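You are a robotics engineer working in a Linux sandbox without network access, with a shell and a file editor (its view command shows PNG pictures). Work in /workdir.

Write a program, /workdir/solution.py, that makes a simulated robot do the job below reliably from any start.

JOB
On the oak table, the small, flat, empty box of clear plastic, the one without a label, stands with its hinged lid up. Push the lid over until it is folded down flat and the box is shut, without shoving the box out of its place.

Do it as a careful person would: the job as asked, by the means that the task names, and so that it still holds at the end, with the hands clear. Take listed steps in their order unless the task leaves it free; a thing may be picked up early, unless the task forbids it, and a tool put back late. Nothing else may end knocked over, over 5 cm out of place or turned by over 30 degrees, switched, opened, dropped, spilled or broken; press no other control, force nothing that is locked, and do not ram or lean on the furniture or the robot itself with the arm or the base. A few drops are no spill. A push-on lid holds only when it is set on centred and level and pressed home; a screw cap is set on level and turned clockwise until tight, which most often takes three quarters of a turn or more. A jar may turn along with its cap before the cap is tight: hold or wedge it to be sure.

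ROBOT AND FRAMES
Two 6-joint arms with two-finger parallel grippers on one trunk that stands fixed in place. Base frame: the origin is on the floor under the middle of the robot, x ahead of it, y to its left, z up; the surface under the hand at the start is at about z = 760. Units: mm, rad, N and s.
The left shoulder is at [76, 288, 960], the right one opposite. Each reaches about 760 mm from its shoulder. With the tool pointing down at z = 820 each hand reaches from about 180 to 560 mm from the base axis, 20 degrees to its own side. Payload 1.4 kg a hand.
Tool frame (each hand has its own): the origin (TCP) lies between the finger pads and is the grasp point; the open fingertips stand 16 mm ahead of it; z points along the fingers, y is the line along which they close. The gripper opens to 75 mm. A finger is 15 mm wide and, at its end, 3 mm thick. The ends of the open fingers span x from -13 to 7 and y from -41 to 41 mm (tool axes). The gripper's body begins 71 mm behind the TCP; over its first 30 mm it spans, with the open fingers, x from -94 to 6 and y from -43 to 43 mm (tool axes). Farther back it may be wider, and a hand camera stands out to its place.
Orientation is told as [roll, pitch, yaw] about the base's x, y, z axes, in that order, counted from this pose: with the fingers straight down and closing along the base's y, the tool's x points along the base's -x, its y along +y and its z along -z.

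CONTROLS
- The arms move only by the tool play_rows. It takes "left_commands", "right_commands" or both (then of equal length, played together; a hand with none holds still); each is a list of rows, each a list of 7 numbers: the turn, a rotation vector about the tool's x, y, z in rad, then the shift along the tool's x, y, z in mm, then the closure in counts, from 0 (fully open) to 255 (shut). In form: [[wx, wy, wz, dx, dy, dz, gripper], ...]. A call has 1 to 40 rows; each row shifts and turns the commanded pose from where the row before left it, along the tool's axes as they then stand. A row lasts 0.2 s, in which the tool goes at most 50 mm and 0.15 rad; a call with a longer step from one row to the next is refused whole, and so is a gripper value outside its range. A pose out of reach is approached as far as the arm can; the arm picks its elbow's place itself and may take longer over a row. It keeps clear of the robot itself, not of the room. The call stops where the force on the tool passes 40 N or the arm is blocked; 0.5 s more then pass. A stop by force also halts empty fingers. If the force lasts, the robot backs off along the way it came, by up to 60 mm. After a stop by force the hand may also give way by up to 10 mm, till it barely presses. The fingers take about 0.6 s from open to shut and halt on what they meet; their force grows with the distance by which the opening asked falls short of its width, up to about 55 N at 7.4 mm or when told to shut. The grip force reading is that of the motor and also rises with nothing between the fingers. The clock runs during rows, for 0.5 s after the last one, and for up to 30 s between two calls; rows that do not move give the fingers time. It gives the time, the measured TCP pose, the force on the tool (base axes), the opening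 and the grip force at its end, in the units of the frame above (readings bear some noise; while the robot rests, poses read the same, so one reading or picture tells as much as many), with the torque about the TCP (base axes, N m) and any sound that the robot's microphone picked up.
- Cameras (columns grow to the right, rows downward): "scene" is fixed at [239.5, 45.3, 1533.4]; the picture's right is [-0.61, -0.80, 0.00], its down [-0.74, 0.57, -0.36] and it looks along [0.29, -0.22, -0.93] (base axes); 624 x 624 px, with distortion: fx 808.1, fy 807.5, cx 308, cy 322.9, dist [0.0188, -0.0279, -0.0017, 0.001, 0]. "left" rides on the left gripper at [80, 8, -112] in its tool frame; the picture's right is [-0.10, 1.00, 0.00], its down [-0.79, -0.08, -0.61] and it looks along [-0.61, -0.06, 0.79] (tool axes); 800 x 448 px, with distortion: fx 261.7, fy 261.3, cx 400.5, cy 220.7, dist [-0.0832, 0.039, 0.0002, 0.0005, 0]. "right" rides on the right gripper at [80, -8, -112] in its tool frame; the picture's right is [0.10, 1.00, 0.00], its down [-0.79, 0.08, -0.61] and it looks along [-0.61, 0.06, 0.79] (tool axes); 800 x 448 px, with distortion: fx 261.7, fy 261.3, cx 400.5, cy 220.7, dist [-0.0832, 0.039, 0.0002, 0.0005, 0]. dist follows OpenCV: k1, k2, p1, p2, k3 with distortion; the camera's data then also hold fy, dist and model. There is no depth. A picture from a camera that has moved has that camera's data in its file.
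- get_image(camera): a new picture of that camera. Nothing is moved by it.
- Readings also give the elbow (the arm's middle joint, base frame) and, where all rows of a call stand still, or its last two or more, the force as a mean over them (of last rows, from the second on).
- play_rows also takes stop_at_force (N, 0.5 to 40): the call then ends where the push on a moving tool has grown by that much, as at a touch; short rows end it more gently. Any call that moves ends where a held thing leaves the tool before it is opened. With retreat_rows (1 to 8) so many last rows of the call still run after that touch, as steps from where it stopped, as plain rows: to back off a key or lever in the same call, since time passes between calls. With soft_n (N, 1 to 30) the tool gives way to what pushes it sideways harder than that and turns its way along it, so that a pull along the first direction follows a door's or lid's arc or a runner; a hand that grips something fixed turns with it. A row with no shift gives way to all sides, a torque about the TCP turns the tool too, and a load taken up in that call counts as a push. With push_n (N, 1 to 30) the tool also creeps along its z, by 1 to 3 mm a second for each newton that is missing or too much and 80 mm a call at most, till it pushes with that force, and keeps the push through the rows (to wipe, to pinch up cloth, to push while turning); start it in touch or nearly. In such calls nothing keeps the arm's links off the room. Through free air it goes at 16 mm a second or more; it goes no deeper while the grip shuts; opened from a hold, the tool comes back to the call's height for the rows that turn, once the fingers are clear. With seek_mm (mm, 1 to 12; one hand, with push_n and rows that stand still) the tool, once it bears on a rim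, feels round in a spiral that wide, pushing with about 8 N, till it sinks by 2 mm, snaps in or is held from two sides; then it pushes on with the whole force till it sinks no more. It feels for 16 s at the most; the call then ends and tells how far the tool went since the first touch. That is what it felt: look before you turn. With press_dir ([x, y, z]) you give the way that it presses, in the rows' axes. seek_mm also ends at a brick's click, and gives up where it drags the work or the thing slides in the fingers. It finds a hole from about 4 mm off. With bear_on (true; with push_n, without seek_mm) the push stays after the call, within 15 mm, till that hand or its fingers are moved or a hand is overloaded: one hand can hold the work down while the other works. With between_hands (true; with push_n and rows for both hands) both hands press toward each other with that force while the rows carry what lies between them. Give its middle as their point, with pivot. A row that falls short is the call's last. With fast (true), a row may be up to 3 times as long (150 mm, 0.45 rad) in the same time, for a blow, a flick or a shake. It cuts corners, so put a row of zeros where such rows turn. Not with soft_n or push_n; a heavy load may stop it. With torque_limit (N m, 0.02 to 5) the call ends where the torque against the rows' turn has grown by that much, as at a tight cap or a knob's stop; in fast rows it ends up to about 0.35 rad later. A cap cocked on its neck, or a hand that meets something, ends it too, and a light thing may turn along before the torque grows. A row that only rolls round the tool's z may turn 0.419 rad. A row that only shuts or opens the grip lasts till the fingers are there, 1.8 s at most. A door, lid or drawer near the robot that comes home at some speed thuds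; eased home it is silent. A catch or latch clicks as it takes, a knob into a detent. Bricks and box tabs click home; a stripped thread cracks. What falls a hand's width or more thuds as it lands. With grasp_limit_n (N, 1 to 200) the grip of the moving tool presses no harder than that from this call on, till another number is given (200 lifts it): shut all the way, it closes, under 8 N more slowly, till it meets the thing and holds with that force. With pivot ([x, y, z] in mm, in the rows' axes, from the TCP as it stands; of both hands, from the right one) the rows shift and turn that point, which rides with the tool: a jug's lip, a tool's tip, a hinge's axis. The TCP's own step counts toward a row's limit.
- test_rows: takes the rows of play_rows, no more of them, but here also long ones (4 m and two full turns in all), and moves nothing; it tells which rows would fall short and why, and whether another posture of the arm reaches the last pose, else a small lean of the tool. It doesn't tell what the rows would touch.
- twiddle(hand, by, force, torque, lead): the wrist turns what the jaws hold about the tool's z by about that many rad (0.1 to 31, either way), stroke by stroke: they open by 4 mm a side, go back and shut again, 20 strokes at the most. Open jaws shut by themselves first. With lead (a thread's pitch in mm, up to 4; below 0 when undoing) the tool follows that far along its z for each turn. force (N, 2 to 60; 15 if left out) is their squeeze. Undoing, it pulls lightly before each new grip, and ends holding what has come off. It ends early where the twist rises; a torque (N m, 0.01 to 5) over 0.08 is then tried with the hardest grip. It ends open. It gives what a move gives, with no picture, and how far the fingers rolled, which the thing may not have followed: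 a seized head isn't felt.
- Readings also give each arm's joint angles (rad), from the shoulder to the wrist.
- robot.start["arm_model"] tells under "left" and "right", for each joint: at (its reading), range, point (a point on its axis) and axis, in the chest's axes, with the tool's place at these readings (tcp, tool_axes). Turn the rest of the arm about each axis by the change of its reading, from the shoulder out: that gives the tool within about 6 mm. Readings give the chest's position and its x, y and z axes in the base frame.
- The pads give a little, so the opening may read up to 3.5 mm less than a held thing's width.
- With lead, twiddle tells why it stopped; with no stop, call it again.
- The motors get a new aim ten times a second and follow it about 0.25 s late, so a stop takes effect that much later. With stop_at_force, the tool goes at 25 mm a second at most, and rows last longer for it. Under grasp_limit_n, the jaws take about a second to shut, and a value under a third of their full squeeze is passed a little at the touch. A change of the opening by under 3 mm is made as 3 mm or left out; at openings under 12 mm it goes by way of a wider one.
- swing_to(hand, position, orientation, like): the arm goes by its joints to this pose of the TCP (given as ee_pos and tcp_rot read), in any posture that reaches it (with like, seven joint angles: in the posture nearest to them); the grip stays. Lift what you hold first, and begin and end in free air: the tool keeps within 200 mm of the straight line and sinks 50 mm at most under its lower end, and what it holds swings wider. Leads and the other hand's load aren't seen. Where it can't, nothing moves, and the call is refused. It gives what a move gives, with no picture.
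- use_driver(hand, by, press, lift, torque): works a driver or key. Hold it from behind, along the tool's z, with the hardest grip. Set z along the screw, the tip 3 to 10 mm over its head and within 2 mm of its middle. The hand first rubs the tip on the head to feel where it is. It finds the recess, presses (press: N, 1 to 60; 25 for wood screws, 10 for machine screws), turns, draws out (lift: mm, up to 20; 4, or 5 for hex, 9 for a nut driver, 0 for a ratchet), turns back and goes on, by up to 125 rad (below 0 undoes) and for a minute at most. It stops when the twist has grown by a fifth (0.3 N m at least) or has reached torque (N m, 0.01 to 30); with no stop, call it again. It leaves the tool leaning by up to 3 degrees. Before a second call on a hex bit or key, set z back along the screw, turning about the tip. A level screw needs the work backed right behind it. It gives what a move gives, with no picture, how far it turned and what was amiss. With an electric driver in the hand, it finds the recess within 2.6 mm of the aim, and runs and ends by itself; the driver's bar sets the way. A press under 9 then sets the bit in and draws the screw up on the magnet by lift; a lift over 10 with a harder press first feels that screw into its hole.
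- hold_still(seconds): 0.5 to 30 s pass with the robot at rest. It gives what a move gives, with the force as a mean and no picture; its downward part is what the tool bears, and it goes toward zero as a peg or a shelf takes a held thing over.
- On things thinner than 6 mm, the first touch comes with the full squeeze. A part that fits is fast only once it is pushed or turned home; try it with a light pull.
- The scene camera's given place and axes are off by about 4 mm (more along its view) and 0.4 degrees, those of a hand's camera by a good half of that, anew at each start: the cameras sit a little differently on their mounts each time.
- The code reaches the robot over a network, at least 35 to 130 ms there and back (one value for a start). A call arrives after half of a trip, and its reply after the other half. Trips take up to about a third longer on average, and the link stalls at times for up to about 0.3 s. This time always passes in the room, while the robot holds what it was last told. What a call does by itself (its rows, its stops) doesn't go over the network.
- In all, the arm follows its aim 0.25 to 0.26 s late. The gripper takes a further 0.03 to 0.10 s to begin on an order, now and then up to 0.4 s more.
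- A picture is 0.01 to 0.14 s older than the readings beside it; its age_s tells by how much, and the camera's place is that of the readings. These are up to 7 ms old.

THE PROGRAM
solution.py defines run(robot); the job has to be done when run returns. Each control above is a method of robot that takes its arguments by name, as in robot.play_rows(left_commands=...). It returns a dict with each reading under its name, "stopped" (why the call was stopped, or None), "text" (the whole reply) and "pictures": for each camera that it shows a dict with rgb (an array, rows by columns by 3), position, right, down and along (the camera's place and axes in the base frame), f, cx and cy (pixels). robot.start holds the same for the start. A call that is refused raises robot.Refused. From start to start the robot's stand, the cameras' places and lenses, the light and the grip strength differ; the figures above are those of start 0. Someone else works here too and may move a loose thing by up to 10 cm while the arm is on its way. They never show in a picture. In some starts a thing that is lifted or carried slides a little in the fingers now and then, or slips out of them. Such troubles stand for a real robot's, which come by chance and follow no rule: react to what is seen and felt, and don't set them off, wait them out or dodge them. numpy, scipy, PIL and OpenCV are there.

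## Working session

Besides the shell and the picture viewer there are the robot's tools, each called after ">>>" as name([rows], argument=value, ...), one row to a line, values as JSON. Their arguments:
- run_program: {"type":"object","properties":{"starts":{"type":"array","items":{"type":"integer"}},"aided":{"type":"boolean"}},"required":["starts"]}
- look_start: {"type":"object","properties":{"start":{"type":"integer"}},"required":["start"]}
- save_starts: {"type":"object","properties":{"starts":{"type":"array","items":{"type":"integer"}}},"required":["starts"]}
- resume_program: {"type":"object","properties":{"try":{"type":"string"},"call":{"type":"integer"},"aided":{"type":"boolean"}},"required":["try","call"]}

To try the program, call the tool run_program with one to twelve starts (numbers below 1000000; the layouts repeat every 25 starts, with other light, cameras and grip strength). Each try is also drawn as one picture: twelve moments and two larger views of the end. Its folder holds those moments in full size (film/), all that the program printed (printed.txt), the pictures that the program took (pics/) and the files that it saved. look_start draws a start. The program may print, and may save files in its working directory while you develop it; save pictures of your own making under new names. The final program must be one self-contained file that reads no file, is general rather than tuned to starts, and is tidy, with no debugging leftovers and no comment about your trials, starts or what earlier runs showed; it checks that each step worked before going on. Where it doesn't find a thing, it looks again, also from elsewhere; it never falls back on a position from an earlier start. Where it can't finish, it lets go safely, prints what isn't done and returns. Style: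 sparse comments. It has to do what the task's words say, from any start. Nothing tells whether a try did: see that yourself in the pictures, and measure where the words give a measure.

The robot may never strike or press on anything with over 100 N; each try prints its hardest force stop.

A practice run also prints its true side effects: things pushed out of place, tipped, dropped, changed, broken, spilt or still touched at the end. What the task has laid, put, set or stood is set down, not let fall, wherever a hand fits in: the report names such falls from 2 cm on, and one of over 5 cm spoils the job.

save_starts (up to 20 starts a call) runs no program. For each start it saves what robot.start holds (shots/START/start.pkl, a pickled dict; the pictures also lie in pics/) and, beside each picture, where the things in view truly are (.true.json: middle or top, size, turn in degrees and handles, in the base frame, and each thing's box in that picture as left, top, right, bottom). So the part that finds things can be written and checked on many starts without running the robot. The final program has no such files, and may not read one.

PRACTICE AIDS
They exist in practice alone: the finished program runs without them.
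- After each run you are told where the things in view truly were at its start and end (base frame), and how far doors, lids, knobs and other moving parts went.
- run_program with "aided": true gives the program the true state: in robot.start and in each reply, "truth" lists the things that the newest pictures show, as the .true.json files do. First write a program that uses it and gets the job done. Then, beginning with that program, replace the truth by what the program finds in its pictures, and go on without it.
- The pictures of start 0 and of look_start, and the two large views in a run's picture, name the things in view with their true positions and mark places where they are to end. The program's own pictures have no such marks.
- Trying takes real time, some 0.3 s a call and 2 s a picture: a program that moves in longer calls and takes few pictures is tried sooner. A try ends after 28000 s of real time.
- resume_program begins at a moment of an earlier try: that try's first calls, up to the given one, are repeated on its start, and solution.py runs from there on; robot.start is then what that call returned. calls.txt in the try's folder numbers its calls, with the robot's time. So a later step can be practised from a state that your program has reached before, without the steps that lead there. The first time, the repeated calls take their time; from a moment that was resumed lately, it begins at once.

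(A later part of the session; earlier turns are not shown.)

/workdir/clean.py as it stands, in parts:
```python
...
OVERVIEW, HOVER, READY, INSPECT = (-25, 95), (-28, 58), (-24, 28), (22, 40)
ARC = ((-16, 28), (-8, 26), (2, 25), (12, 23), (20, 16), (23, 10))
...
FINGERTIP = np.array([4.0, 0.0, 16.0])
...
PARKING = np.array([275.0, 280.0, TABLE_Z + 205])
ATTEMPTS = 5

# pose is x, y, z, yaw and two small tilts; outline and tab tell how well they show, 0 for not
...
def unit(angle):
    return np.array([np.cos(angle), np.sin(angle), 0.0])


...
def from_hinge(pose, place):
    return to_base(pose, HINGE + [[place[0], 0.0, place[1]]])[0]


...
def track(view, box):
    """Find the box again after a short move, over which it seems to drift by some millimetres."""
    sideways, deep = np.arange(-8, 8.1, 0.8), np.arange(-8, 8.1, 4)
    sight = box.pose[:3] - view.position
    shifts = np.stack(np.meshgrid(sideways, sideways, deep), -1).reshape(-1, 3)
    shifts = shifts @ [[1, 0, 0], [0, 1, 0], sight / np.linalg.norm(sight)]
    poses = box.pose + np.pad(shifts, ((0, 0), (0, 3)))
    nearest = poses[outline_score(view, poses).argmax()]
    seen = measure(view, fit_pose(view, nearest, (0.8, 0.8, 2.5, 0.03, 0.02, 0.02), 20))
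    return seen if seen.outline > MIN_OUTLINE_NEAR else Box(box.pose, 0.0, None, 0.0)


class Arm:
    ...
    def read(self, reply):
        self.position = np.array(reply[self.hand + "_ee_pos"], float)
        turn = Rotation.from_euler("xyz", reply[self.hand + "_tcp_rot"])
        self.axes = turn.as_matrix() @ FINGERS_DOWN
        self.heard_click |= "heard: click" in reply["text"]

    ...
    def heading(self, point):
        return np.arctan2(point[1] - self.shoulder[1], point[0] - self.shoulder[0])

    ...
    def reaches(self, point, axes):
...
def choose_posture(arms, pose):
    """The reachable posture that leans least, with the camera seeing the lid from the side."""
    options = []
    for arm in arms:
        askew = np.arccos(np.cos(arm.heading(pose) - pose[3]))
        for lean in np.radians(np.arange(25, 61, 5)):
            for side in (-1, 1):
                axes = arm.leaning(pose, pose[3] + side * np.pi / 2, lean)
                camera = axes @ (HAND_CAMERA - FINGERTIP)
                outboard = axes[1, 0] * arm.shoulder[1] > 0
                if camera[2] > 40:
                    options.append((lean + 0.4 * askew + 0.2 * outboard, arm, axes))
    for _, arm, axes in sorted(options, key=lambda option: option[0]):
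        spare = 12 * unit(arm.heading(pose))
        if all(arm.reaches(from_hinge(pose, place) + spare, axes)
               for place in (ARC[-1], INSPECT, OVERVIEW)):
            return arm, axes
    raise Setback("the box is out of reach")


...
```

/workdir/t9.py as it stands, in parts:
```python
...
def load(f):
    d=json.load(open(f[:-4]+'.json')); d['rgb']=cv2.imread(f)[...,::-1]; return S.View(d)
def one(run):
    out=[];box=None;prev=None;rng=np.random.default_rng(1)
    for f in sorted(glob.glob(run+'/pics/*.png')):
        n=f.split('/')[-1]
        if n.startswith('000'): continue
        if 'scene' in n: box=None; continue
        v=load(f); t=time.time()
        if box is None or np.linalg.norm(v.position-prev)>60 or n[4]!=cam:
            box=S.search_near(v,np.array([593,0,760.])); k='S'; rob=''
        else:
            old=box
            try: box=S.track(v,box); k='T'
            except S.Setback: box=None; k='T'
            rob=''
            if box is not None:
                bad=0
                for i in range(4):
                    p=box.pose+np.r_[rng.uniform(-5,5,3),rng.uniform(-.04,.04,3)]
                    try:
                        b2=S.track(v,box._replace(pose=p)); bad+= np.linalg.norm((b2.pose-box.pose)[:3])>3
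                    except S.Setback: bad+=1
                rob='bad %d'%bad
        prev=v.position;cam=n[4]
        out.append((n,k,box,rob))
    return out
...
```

>>> run_program(starts=[13,19,25], aided=true)

```text
start 13: the program ran to its end; ended at 69 s after 47 calls; force stops 0; side effects: none; picture: runs/011_start13/film.png
truly, at the start (base frame, mm): flat parts box lid middle [575.0, 25.0, 789.0], turned to 90.0 degrees (shut 0.0, open 170.0); insulating tape middle [445.0, 10.0, 769.0], turned 90.0 degrees; pliers middle [453.0, -199.0, 768.0], turned 94.0 degrees; servo extension lead middle [559.0, 223.0, 761.0]; silver hex driver middle [574.0, -26.0, 763.0], turned 90.0 degrees; corner zip bag middle [545.0, 285.0, 761.0], turned 90.0 degrees; deep-dish wheel middle [586.0, -183.0, 765.0], turned 100.0 degrees; silver can motor middle [597.0, 180.0, 767.0], turned -10.0 degrees; long silver screw middle [505.0, 346.0, 762.0], turned 90.0 degrees; purple speed controller middle [606.0, 134.0, 765.0], turned 62.0 degrees; deep-dish wheel middle [605.0, -123.0, 765.0], turned -11.0 degrees; brown screw carton lid middle [575.0, -248.0, 773.0], turned 93.0 degrees; bare-ended red wire middle [598.0, 192.0, 762.0]; black cap screw middle [471.0, 381.0, 766.0], turned 88.0 degrees; fan bag middle [593.0, 85.0, 762.0], turned 90.0 degrees; flat parts box middle [593.0, 34.0, 765.0], turned 114.0 degrees
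truly, at the end (base frame, mm): flat parts box lid middle [593.0, 33.0, 773.0], turned to -0.0 degrees (shut 0.0, open 170.0); pliers middle [453.0, -199.0, 768.0], turned 94.0 degrees; black cap screw middle [471.0, 381.0, 766.0], turned 88.0 degrees; parts tray middle [455.0, 420.0, 770.0], turned 88.0 degrees; long silver screw middle [505.0, 346.0, 762.0], turned 90.0 degrees; long silver screw middle [526.0, 340.0, 762.0], turned 90.0 degrees; corner zip bag middle [545.0, 285.0, 761.0], turned 90.0 degrees; servo extension lead middle [559.0, 223.0, 761.0]; brown screw carton lid middle [575.0, -248.0, 773.0], turned 93.0 degrees; brown screw carton middle [575.0, -248.0, 768.0], turned 93.0 degrees; 300 mAh battery pack middle [550.0, 422.0, 765.0], turned 84.0 degrees; 300 mAh pack plug middle [528.0, 456.0, 763.0], turned -168.0 degrees; insulating tape middle [445.0, 10.0, 769.0], turned 90.0 degrees; hex driver middle [420.0, 590.0, 766.0], turned 94.0 degrees; red battery lead middle [546.0, 451.0, 764.0]; deep-dish wheel middle [586.0, -183.0, 765.0], turned 100.0 degrees
truly, parts that move: flat parts box lid turns from 0 (shut) to 170 (open) degrees: 90 at the start, -0 to 90 on the way, -0 at the end; labelled parts box lid turns from 0 (shut) to 170 (open) degrees: -0 at the start, -0 to -0 on the way, -0 at the end
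Backing off: the lid is not seen lying flat.
The box is shut.

start 19: the program ran to its end; ended at 49 s after 40 calls; force stops 0; side effects: none; picture: runs/011_start19/film.png
truly, at the start (base frame, mm): flat parts box lid middle [575.0, 25.0, 789.0], turned to 90.0 degrees (shut 0.0, open 170.0); pliers middle [453.0, -199.0, 768.0], turned 94.0 degrees; insulating tape middle [445.0, 10.0, 769.0], turned 90.0 degrees; servo extension lead middle [559.0, 223.0, 761.0]; corner zip bag middle [545.0, 285.0, 761.0], turned 90.0 degrees; parts tray middle [455.0, 420.0, 770.0], turned 88.0 degrees; silver can motor middle [597.0, 180.0, 767.0], turned -10.0 degrees; bare-ended red wire middle [598.0, 192.0, 762.0]; servo socket middle [613.0, 204.0, 762.0], turned 30.0 degrees; purple speed controller middle [606.0, 134.0, 765.0], turned 62.0 degrees; black motor wire middle [620.0, 160.0, 762.0]; fan bag middle [593.0, 85.0, 762.0], turned 90.0 degrees; gold bullet plug middle [632.0, 185.0, 761.0], turned 118.0 degrees; 300 mAh battery pack middle [550.0, 422.0, 765.0], turned 84.0 degrees; silver hex driver middle [574.0, -26.0, 763.0], turned 90.0 degrees; deep-dish wheel middle [586.0, -183.0, 765.0], turned 100.0 degrees
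truly, at the end (base frame, mm): flat parts box lid middle [592.0, 33.0, 773.0], turned to -0.0 degrees (shut 0.0, open 170.0); pliers middle [453.0, -199.0, 768.0], turned 94.0 degrees; parts tray middle [455.0, 420.0, 770.0], turned 88.0 degrees; corner zip bag middle [545.0, 285.0, 761.0], turned 90.0 degrees; servo extension lead middle [559.0, 223.0, 761.0]; brown screw carton lid middle [575.0, -248.0, 773.0], turned 93.0 degrees; brown screw carton middle [575.0, -248.0, 768.0], turned 93.0 degrees; 300 mAh battery pack middle [550.0, 422.0, 765.0], turned 84.0 degrees; 300 mAh pack plug middle [528.0, 456.0, 763.0], turned -168.0 degrees; insulating tape middle [445.0, 10.0, 769.0], turned 90.0 degrees; hex driver middle [420.0, 590.0, 766.0], turned 94.0 degrees; deep-dish wheel middle [586.0, -183.0, 765.0], turned 100.0 degrees; silver can motor middle [597.0, 180.0, 767.0], turned -10.0 degrees; bare-ended red wire middle [598.0, 192.0, 762.0]; grey parts carton lid middle [610.0, -406.0, 787.0], turned -178.0 degrees; servo socket middle [613.0, 204.0, 762.0], turned 30.0 degrees
truly, parts that move: flat parts box lid turns from 0 (shut) to 170 (open) degrees: 90 at the start, -0 to 90 on the way, -0 at the end; labelled parts box lid turns from 0 (shut) to 170 (open) degrees: -0 at the start, -0 to -0 on the way, -0 at the end
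The box is shut.

start 25: the program ran to its end; ended at 42 s after 34 calls; force stops 0; side effects: none; picture: runs/011_start25/film.png
truly, at the start (base frame, mm): flat parts box lid middle [575.0, -75.0, 789.0], turned to 90.0 degrees (shut 0.0, open 170.0); pliers middle [453.0, -299.0, 768.0], turned 94.0 degrees; insulating tape middle [445.0, -90.0, 769.0], turned 90.0 degrees; servo extension lead middle [559.0, 123.0, 761.0]; corner zip bag middle [545.0, 185.0, 761.0], turned 90.0 degrees; parts tray middle [455.0, 320.0, 770.0], turned 88.0 degrees; silver hex driver middle [574.0, -126.0, 763.0], turned 90.0 degrees; silver can motor middle [597.0, 80.0, 767.0], turned -10.0 degrees; deep-dish wheel middle [586.0, -283.0, 765.0], turned 100.0 degrees; bare-ended red wire middle [598.0, 92.0, 762.0]; brown screw carton lid middle [575.0, -348.0, 773.0], turned 93.0 degrees; deep-dish wheel middle [605.0, -223.0, 765.0], turned -11.0 degrees; brown screw carton middle [575.0, -348.0, 768.0], turned 93.0 degrees; servo socket middle [613.0, 104.0, 762.0], turned 30.0 degrees; purple speed controller middle [606.0, 34.0, 765.0], turned 62.0 degrees; small red plug middle [591.0, -94.0, 762.0], turned 105.0 degrees
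truly, at the end (base frame, mm): flat parts box lid middle [593.0, -67.0, 773.0], turned to -0.0 degrees (shut 0.0, open 170.0); parts tray middle [455.0, 320.0, 770.0], turned 88.0 degrees; pliers middle [453.0, -299.0, 768.0], turned 94.0 degrees; black cap screw middle [465.0, 267.0, 766.0], turned 88.0 degrees; black cap screw middle [471.0, 281.0, 766.0], turned 88.0 degrees; black cap screw middle [480.0, 269.0, 766.0], turned 88.0 degrees; black cap screw middle [485.0, 284.0, 766.0], turned 88.0 degrees; black cap screw middle [474.0, 372.0, 766.0], turned 88.0 degrees; hex driver middle [420.0, 490.0, 766.0], turned 94.0 degrees; long silver screw middle [505.0, 246.0, 762.0], turned 90.0 degrees; insulating tape middle [445.0, -90.0, 769.0], turned 90.0 degrees; long silver screw middle [526.0, 240.0, 762.0], turned 90.0 degrees; 300 mAh pack plug middle [528.0, 356.0, 763.0], turned -168.0 degrees; 300 mAh battery pack middle [550.0, 322.0, 765.0], turned 84.0 degrees; red battery lead middle [546.0, 351.0, 764.0]; black battery lead middle [548.0, 353.0, 764.0]
truly, parts that move: flat parts box lid turns from 0 (shut) to 170 (open) degrees: 90 at the start, -0 to 90 on the way, -0 at the end; labelled parts box lid turns from 0 (shut) to 170 (open) degrees: -0 at the start, -0 to -0 on the way, -0 at the end
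The box is shut.
```

```bash
cd /workdir && for s in 13 19 25; do echo == $s; sed -E 's/ right t=[0-9.]+//; s/lean //; s/\[[^]]*\] o0/o0/' runs/011_start$s/trace.txt | cut -c1-170; done
```

```text
== 13
search_scene [589.7  27.2 760. ] o0.64 lid 89.0 t0.16 TRUE [576.0, 26.0, 771.0] 90.0
search_near [590.2  18.6 745.9] o0.57 lid 85.5 t0.21 tip [-32.8  15.  108.9] lag [-3.3 -2.6  3.1] 25 q4 1.13 TRUE [576.0, 26.0, 771.0] 90.0
track [595.6  17.7 747.3] o0.59 lid 87.5 t0.23 tip [-28.9   5.3  60.7] lag [0.2 2.2 8.4] 25 q4 1.21 TRUE [576.0, 26.0, 771.0] 90.0
track [598.5  18.4 748.6] o0.65 lid 89.0 t0.27 tip [-25.1  -0.3  26.5] lag [2.3 3.  8.8] 25 q4 1.22 TRUE [576.0, 26.0, 771.0] 90.0
track [599.4  19.2 749.8] o0.65 lid 89.5 t0.27 tip [-18.5  -1.6  23.5] lag [1.1 1.5 5.6] 25 q4 1.16 TRUE [576.0, 26.0, 771.0] 90.0
track [599.2  19.6 751.3] o0.67 lid 89.0 t0.26 tip [-8.3 -1.6 24.6] lag [1.1 0.3 5.7] 25 q4 1.06 TRUE [576.0, 26.0, 771.0] 90.0
track [600.   20.7 752.6] o0.67 lid 78.0 t0.26 tip [ 1.1 -0.9 23.5] lag [1.4 0.1 5.5] 25 q4 0.95 TRUE [577.0, 26.0, 771.0] 78.3
track [601.5  22.1 753.5] o0.66 lid 61.5 t0.22 tip [10.2 -0.2 23.3] lag [1.2 0.4 6.8] 25 q4 0.82 TRUE [578.0, 26.0, 771.0] 61.0
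track [605.1  22.9 754.3] o0.67 lid 39.5 t0.22 tip [17.4  0.3 15.3] lag [2.3 0.3 7.1] 25 q4 0.68 TRUE [578.0, 26.0, 771.0] 38.9
track [608.1  24.1 755.2] o0.64 lid 27.0 t0.25 tip [19.5  0.1 10.1] lag [2.3 0.2 8.4] 25 q4 0.58 TRUE [578.0, 26.0, 771.0] 26.8
track [607.3  23.6 755.3] o0.64 lid 7.5 t0.15 tip [19.3  0.3  4.2] lag [1.2 0.1 4.7] 25 q4 0.61 TRUE [577.0, 25.0, 771.0] 8.5
track [606.5  23.4 755.3] o0.64 lid 7.5 t0.15 tip [19.8  0.   4.6] lag [ 1.4 -0.1  7. ] 25 q4 0.62 TRUE [577.0, 25.0, 771.0] 8.5
track [607.   22.9 755.7] o0.64 lid 3.5 t0.19 tip [18.8 -0.   2.1] lag [ 1.3 -0.6  7. ] 25 q4 0.63 TRUE [576.0, 25.0, 771.0] 6.4
   >> heard: click
track [606.5  22.9 755. ] o0.62 lid -0.5 t0.23 tip [19.5  0.1  0.4] lag [1.4 0.  6.5] 25 q4 0.65 TRUE [576.0, 25.0, 771.0] -0.0
track [607.4  24.1 756.2] o0.60 lid -0.5 t0.23 tip [17.2  0.4  1. ] lag [-1.2 -0.4 -5.3] 25 q4 0.59 TRUE [576.0, 25.0, 771.0] -0.0
track [606.5  22.9 755. ] o0.00 lid None t0.00 tip [19.4 -0.2 26.7] lag [ -4.8  -1.5 -18.2] 25 q4 0.27 TRUE [576.0, 25.0, 771.0] -0.0
track [606.5  22.9 755. ] o0.00 lid None t0.00 tip [-24.3   1.3  82.9] lag [0.  0.6 6. ] 25 q4 1.02 TRUE [576.0, 25.0, 771.0] -0.0
search_near [590.1  20.1 749. ] o0.56 lid -0.5 t0.21 tip [-14.2  -3.8 102.4] lag [-4.7 -2.1  0.1] 30 q4 1.16 TRUE [576.0, 25.0, 771.0] -0.0
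track [589.6  20.1 750.1] o0.56 lid -1.0 t0.20 tip [-13.4  -3.3 101.4] lag [-4.7 -2.1  0.1] 30 q4 1.16 TRUE [576.0, 25.0, 771.0] -0.0
track [590.1  20.1 749. ] o0.00 lid None t0.00 tip [21.8 -0.1 42. ] lag [-4.6 -2.3  2.1] 30 q4 0.98 TRUE [576.0, 25.0, 771.0] -0.0
track [594.5  20.3 748.7] o0.61 lid -1.5 t0.17 tip [-30.7   0.4  44.7] lag [ -3.7  -2.1 -10.7] 30 q4 1.35 TRUE [576.0, 25.0, 771.0] -0.0
== 19
search_scene [600.2  43.8 760. ] o0.65 lid 91.0 t0.17 TRUE [576.0, 26.0, 771.0] 90.0
search_near [586.3  29.8 753.6] o0.60 lid 89.5 t0.22 tip [-13.7   5.3 103.7] lag [-2.  -2.1  3.3] 30 q4 1.18 TRUE [576.0, 26.0, 771.0] 90.0
track [587.9  29.9 753.1] o0.57 lid 89.0 t0.25 tip [-25.7   4.6  60.5] lag [-0.7  2.4  4.7] 30 q4 1.38 TRUE [576.0, 26.0, 771.0] 90.0
track [588.2  31.3 753. ] o0.63 lid 89.0 t0.27 tip [-25.1  -1.7  31.2] lag [-0.2  1.   7.9] 30 q4 1.42 TRUE [576.0, 26.0, 771.0] 90.0
track [588.2  32.4 753.6] o0.64 lid 89.5 t0.28 tip [-15.5  -1.9  24.2] lag [0.8 1.1 4.7] 30 q4 1.35 TRUE [576.0, 26.0, 771.0] 90.0
track [587.9  33.2 753.5] o0.62 lid 88.0 t0.27 tip [-9.3 -1.4 25.9] lag [-0.4 -0.1  4.4] 30 q4 1.30 TRUE [576.0, 26.0, 771.0] 90.0
track [587.9  32.9 754.7] o0.61 lid 83.0 t0.27 tip [ 2.2 -0.2 24.5] lag [ 0.1 -0.7  5.1] 30 q4 1.22 TRUE [576.0, 26.0, 771.0] 84.0
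track [588.7  32.7 755.8] o0.60 lid 67.0 t0.28 tip [10.7  0.5 22.5] lag [-0.2 -1.1  5.8] 30 q4 1.14 TRUE [577.0, 27.0, 771.0] 66.6
track [589.8  32.  756.2] o0.58 lid 36.0 t0.29 tip [21.5  1.3 14.5] lag [1.4 0.1 4.7] 30 q4 1.04 TRUE [577.0, 27.0, 771.0] 36.3
track [590.2  31.7 755.9] o0.55 lid 28.0 t0.30 tip [21.8  1.4 11.4] lag [0.3 0.5 5.8] 30 q4 1.03 TRUE [577.0, 27.0, 771.0] 27.6
track [590.6  31.8 755.9] o0.54 lid 24.0 t0.34 tip [22.1  1.6 10. ] lag [0.8 1.1 6.4] 30 q4 1.02 TRUE [577.0, 27.0, 771.0] 23.1
track [590.3  31.6 755.8] o0.54 lid 21.5 t0.35 tip [22.5  1.7  9.2] lag [1.3 1.5 7.5] 30 q4 1.03 TRUE [577.0, 27.0, 771.0] 20.8
track [590.4  31.9 755.4] o0.56 lid 18.0 t0.33 tip [22.6  1.8  8.2] lag [1.7 2.2 8.1] 30 q4 1.03 TRUE [577.0, 27.0, 771.0] 16.0
track [589.8  31.6 755.6] o0.56 lid 13.5 t0.23 tip [22.6  2.4  6. ] lag [1.4 2.5 8.1] 30 q4 1.03 TRUE [576.0, 26.0, 771.0] 11.0
track [589.8  31.7 755.5] o0.56 lid 3.0 t0.25 tip [22.5  1.6  5. ] lag [2.  2.1 9. ] 30 q4 1.04 TRUE [576.0, 26.0, 771.0] 5.7
   >> heard: click
track [589.7  31.4 755.5] o0.56 lid 0.0 t0.25 tip [22.6  1.7  3.9] lag [2.5 2.1 9.9] 30 q4 1.04 TRUE [576.0, 26.0, 771.0] -0.0
track [589.3  31.5 756.6] o0.56 lid -0.5 t0.25 tip [19.8  1.3  3.3] lag [-2.6 -0.8 -7.5] 30 q4 1.03 TRUE [575.0, 26.0, 771.0] -0.0
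track [589.   29.9 757.1] o0.65 lid 0.0 t0.24 tip [21.6  1.7 30.7] lag [ -4.2  -0.7 -15.2] 30 q4 0.95 TRUE [575.0, 26.0, 771.0] -0.0
== 25
search_scene [601.7 -68.2 760. ] o0.65 lid 90.5 t0.20 TRUE [576.0, -74.0, 771.0] 90.0
search_near [597.3 -59.9 765.8] o0.60 lid 91.0 t0.19 tip [-21.3  -9.2  95.1] lag [-1.5 -0.7  4.2] 25 q4 1.35 TRUE [576.0, -74.0, 771.0] 90.0
track [594.1 -58.7 767.6] o0.53 lid 90.0 t0.19 tip [-22.1  -2.7  60.7] lag [ 1.7 -0.1  8.6] 25 q4 1.46 TRUE [576.0, -74.0, 771.0] 90.0
track [592.2 -58.2 767.1] o0.56 lid 89.5 t0.21 tip [-22.4  -1.6  28.5] lag [ 2.2 -0.3  8.4] 25 q4 1.50 TRUE [576.0, -74.0, 771.0] 90.0
track [591.8 -58.2 767.1] o0.57 lid 89.0 t0.21 tip [-17.8  -0.7  25.2] lag [ 0.8 -1.8  5.4] 25 q4 1.47 TRUE [576.0, -74.0, 771.0] 90.0
track [592.1 -58.3 766.8] o0.56 lid 88.5 t0.20 tip [-8.   0.9 26.3] lag [ 0.4 -0.9  5.3] 25 q4 1.41 TRUE [576.0, -74.0, 771.0] 90.0
track [593.4 -59.  765. ] o0.52 lid 77.0 t0.18 tip [ 0.7  0.7 26. ] lag [ 0.  -1.2  4.4] 25 q4 1.34 TRUE [576.0, -74.0, 771.0] 77.4
track [593.3 -58.7 765.2] o0.51 lid 53.5 t0.19 tip [12.  -0.  23.2] lag [ 0.3 -0.8  4.8] 25 q4 1.25 TRUE [577.0, -74.0, 771.0] 52.4
track [592.9 -58.7 764.7] o0.56 lid 30.5 t0.18 tip [20.2 -0.6 17.1] lag [ 0.2 -1.3  5.5] 25 q4 1.19 TRUE [577.0, -74.0, 771.0] 30.1
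track [592.5 -58.8 764.7] o0.54 lid 7.0 t0.20 tip [23.1 -0.7  8.8] lag [ 0.3 -1.9  4.3] 25 q4 1.17 TRUE [577.0, -74.0, 771.0] 7.8
track [592.7 -58.9 764.4] o0.54 lid 7.0 t0.20 tip [23.6 -0.6  9. ] lag [ 1.3 -1.5  6.3] 25 q4 1.17 TRUE [577.0, -74.0, 771.0] 7.6
track [592.8 -59.  764.1] o0.54 lid 6.5 t0.21 tip [24.9 -0.7  9.1] lag [ 2.8 -1.   8.2] 25 q4 1.17 TRUE [577.0, -74.0, 771.0] 7.6
   >> heard: click
track [592.3 -58.8 764.7] o0.56 lid 0.0 t0.21 tip [25.  -1.   7.1] lag [ 3.3 -0.8  8.8] 25 q4 1.17 TRUE [577.0, -74.0, 771.0] -0.0
track [592.4 -58.7 765.6] o0.55 lid -0.5 t0.22 tip [23.   0.6  8.4] lag [-0.4 -0.7 -1.1] 25 q4 1.16 TRUE [577.0, -74.0, 771.0] -0.0
track [593.9 -58.9 765.7] o0.57 lid -0.5 t0.20 tip [16.4  1.8 27.4] lag [ -3.3  -1.6 -13. ] 25 q4 1.15 TRUE [577.0, -74.0, 771.0] -0.0
```

```bash
cd /workdir && cp clean.py clean_v5.py && python3 - <<'EOF'
s=open('clean.py').read()
def rep(a,b):
    global s
    assert s.count(a)==1,(a,s.count(a))
    s=s.replace(a,b)
rep('''np.arange(-8, 8.1, 0.8), np.arange(-8, 8.1, 4)''','''np.arange(-15, 16), np.arange(-12, 13, 4)''')
rep('''    for _, arm, axes in sorted(options, key=lambda option: option[0]):
        spare = 12 * unit(arm.heading(pose))
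        if all(arm.reaches(from_hinge(pose, place) + spare, axes)
               for place in (ARC[-1], INSPECT, OVERVIEW)):
            return arm, axes
''','''    for spare in SPARE_REACH:
        for _, arm, axes in sorted(options, key=lambda option: option[0]):
            if all(arm.reaches(from_hinge(pose, place) + spare * unit(arm.heading(pose)), axes)
                   for place in (INSPECT, ARC[-1], OVERVIEW)):
                return arm, axes
''')
rep('''ATTEMPTS = 5
''','''SPARE_REACH = (28.0, 10.0)
ATTEMPTS = 5
''')
open('clean.py','w').write(s)
EOF
sed -i 's/rng.uniform(-5,5,3)/rng.uniform(-9,9,3)/; s/for i in range(4)/for i in range(1)/' t9.py
export OMP_NUM_THREADS=1 OPENBLAS_NUM_THREADS=1; time python3 t9.py 'runs/009_*' 'runs/010_*' 'runs/011_*' | grep -v '^    '
cat > t11.py <<'EOF'
import pickle,time,numpy as np,types
import clean as S
r=types.SimpleNamespace(start=pickle.load(open('shots/0/start.pkl','rb')))
arms=[S.Arm(r,'right'),S.Arm(r,'left')]
for x in (493,543,593,643,693):
  for y in (-166,-66,-16,34,134):
    t=time.time()
    try:
        a,ax=S.choose_posture(arms,np.array([x,y,760,np.radians(24),0,0])); s='%s %.0f cam_y %+.1f'%(a.hand,np.degrees(np.arccos(-ax[2,2])),ax[1,0])
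    except S.Setback as e: s='none'
    print(x,y,s,'%.1fs'%(time.time()-t),end=' | ')
  print()
EOF
python3 t11.py
```

```text
runs/009_start13 42 lost [] min o 0.49 min tab 0.15 unstable []
runs/009_start14 13 lost [] min o 0.56 min tab 0.18 unstable []
runs/009_start15 14 lost [] min o 0.51 min tab 0.16 unstable []
runs/009_start16 19 lost [] min o 0.54 min tab 0.17 unstable []
runs/009_start17 12 lost [] min o 0.53 min tab 0.21 unstable []
runs/009_start18 14 lost [] min o 0.54 min tab 0.17 unstable []
runs/009_start19 16 lost [] min o 0.56 min tab 0.22 unstable []
runs/009_start20 18 lost [] min o 0.55 min tab 0.17 unstable []
runs/009_start21 11 lost [] min o 0.37 min tab 0.18 unstable []
runs/009_start22 16 lost [] min o 0.50 min tab 0.16 unstable []
runs/009_start45 13 lost [] min o 0.60 min tab 0.16 unstable []
runs/009_start99 23 lost [] min o 0.49 min tab 0.20 unstable []
runs/010_start13 22 lost [] min o 0.58 min tab 0.20 unstable []
runs/010_start16 19 lost [] min o 0.52 min tab 0.17 unstable []
runs/010_start23 15 lost [] min o 0.56 min tab 0.22 unstable []
runs/010_start24 18 lost [] min o 0.60 min tab 0.20 unstable []
runs/010_start25 24 lost [] min o 0.50 min tab 0.16 unstable []
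runs/010_start26 14 lost [] min o 0.55 min tab 0.15 unstable []
runs/010_start27 16 lost [] min o 0.52 min tab 0.19 unstable []
runs/010_start28 15 lost [] min o 0.59 min tab 0.16 unstable []
runs/010_start29 12 lost [] min o 0.52 min tab 0.17 unstable []
runs/010_start30 17 lost [] min o 0.43 min tab 0.14 unstable []
runs/010_start31 16 lost [] min o 0.56 min tab 0.16 unstable []
runs/010_start32 12 lost [] min o 0.59 min tab 0.22 unstable []
runs/011_start13 20 lost ['041_right.png'] min o 0.00 min tab 0.00 unstable [('038_right.png', 'bad 1')]
runs/011_start19 17 lost [] min o 0.54 min tab 0.22 unstable []
runs/011_start25 14 lost [] min o 0.51 min tab 0.18 unstable []
493 -166 right 25 cam_y +0.9 0.0s | 493 -66 right 25 cam_y +0.9 0.0s | 493 -16 right 25 cam_y +0.9 0.0s | 493 34 right 25 cam_y +0.9 0.0s | 493 134 right 25 cam_y +0.9 0.0s | 
543 -166 right 25 cam_y +0.9 0.0s | 543 -66 right 25 cam_y +0.9 0.0s | 543 -16 right 25 cam_y +0.9 0.0s | 543 34 right 25 cam_y +0.9 0.0s | 543 134 right 35 cam_y +0.9 0.1s | 
593 -166 right 25 cam_y +0.9 0.0s | 593 -66 right 25 cam_y +0.9 0.0s | 593 -16 right 25 cam_y +0.9 0.0s | 593 34 right 30 cam_y +0.9 0.1s | 593 134 right 45 cam_y +0.9 0.2s | 
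643 -166 right 30 cam_y +0.9 0.1s | 643 -66 right 35 cam_y +0.9 0.1s | 643 -16 right 40 cam_y +0.9 0.1s | 643 34 right 45 cam_y +0.9 0.2s | 643 134 left 35 cam_y +0.9 0.4s | 
693 -166 right 40 cam_y +0.9 0.1s | 693 -66 right 45 cam_y +0.9 0.2s | 693 -16 right 50 cam_y +0.9 0.2s | 693 34 right 60 cam_y +0.9 0.4s | 693 134 left 45 cam_y +0.9 0.5s | 
real	3m49.251s
user	6m52.411s
sys	0m18.011s
```

```bash
cd /workdir && python3 - <<'EOF'
import pickle
var={33:'off:100,0',34:'off:-100,0',35:'off:0,100',36:'off:0,-100',37:'survey',38:'survey',39:'left',40:'left',41:'spare:90',42:'spare:130',43:'tip:11',44:'tip:-9'}
m={tuple(round(float(v),1) for v in pickle.load(open(f'shots/{s}/start.pkl','rb'))['pictures']['scene']['position']):v for s,v in var.items()}
open('variants.py','w').write('''
_VAR=%r
_run2=run
def run(robot):
    global search_scene,choose_posture,SPARE_REACH,FINGERTIP
    p=np.array(robot.start['pictures']['scene']['position'])
    v=_VAR[min(_VAR,key=lambda k:np.linalg.norm(p-k))]; print('variant',v)
    kind,_,arg=v.partition(':'); ss=search_scene; cp=choose_posture
    if kind=='off':
        d=np.r_[[float(x) for x in arg.split(',')],0,0,0,0]; n=[0]
        def search_scene(view):
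            b=ss(view); n[0]+=1
            return b._replace(pose=b.pose+d) if n[0]==1 else b
    if kind=='survey': search_scene=lambda view:None
    if kind=='left': choose_posture=lambda arms,pose:cp(arms[1:],pose)
    if kind=='spare': SPARE_REACH=(float(arg),100,80,10)
    if kind=='tip': FINGERTIP=FINGERTIP+[0,0,float(arg)]
    _run2(robot)
'''%m)
EOF
cat clean.py hooks.py variants.py > solution.py; python3 -c "import solution"
```

```text
(no output)
```

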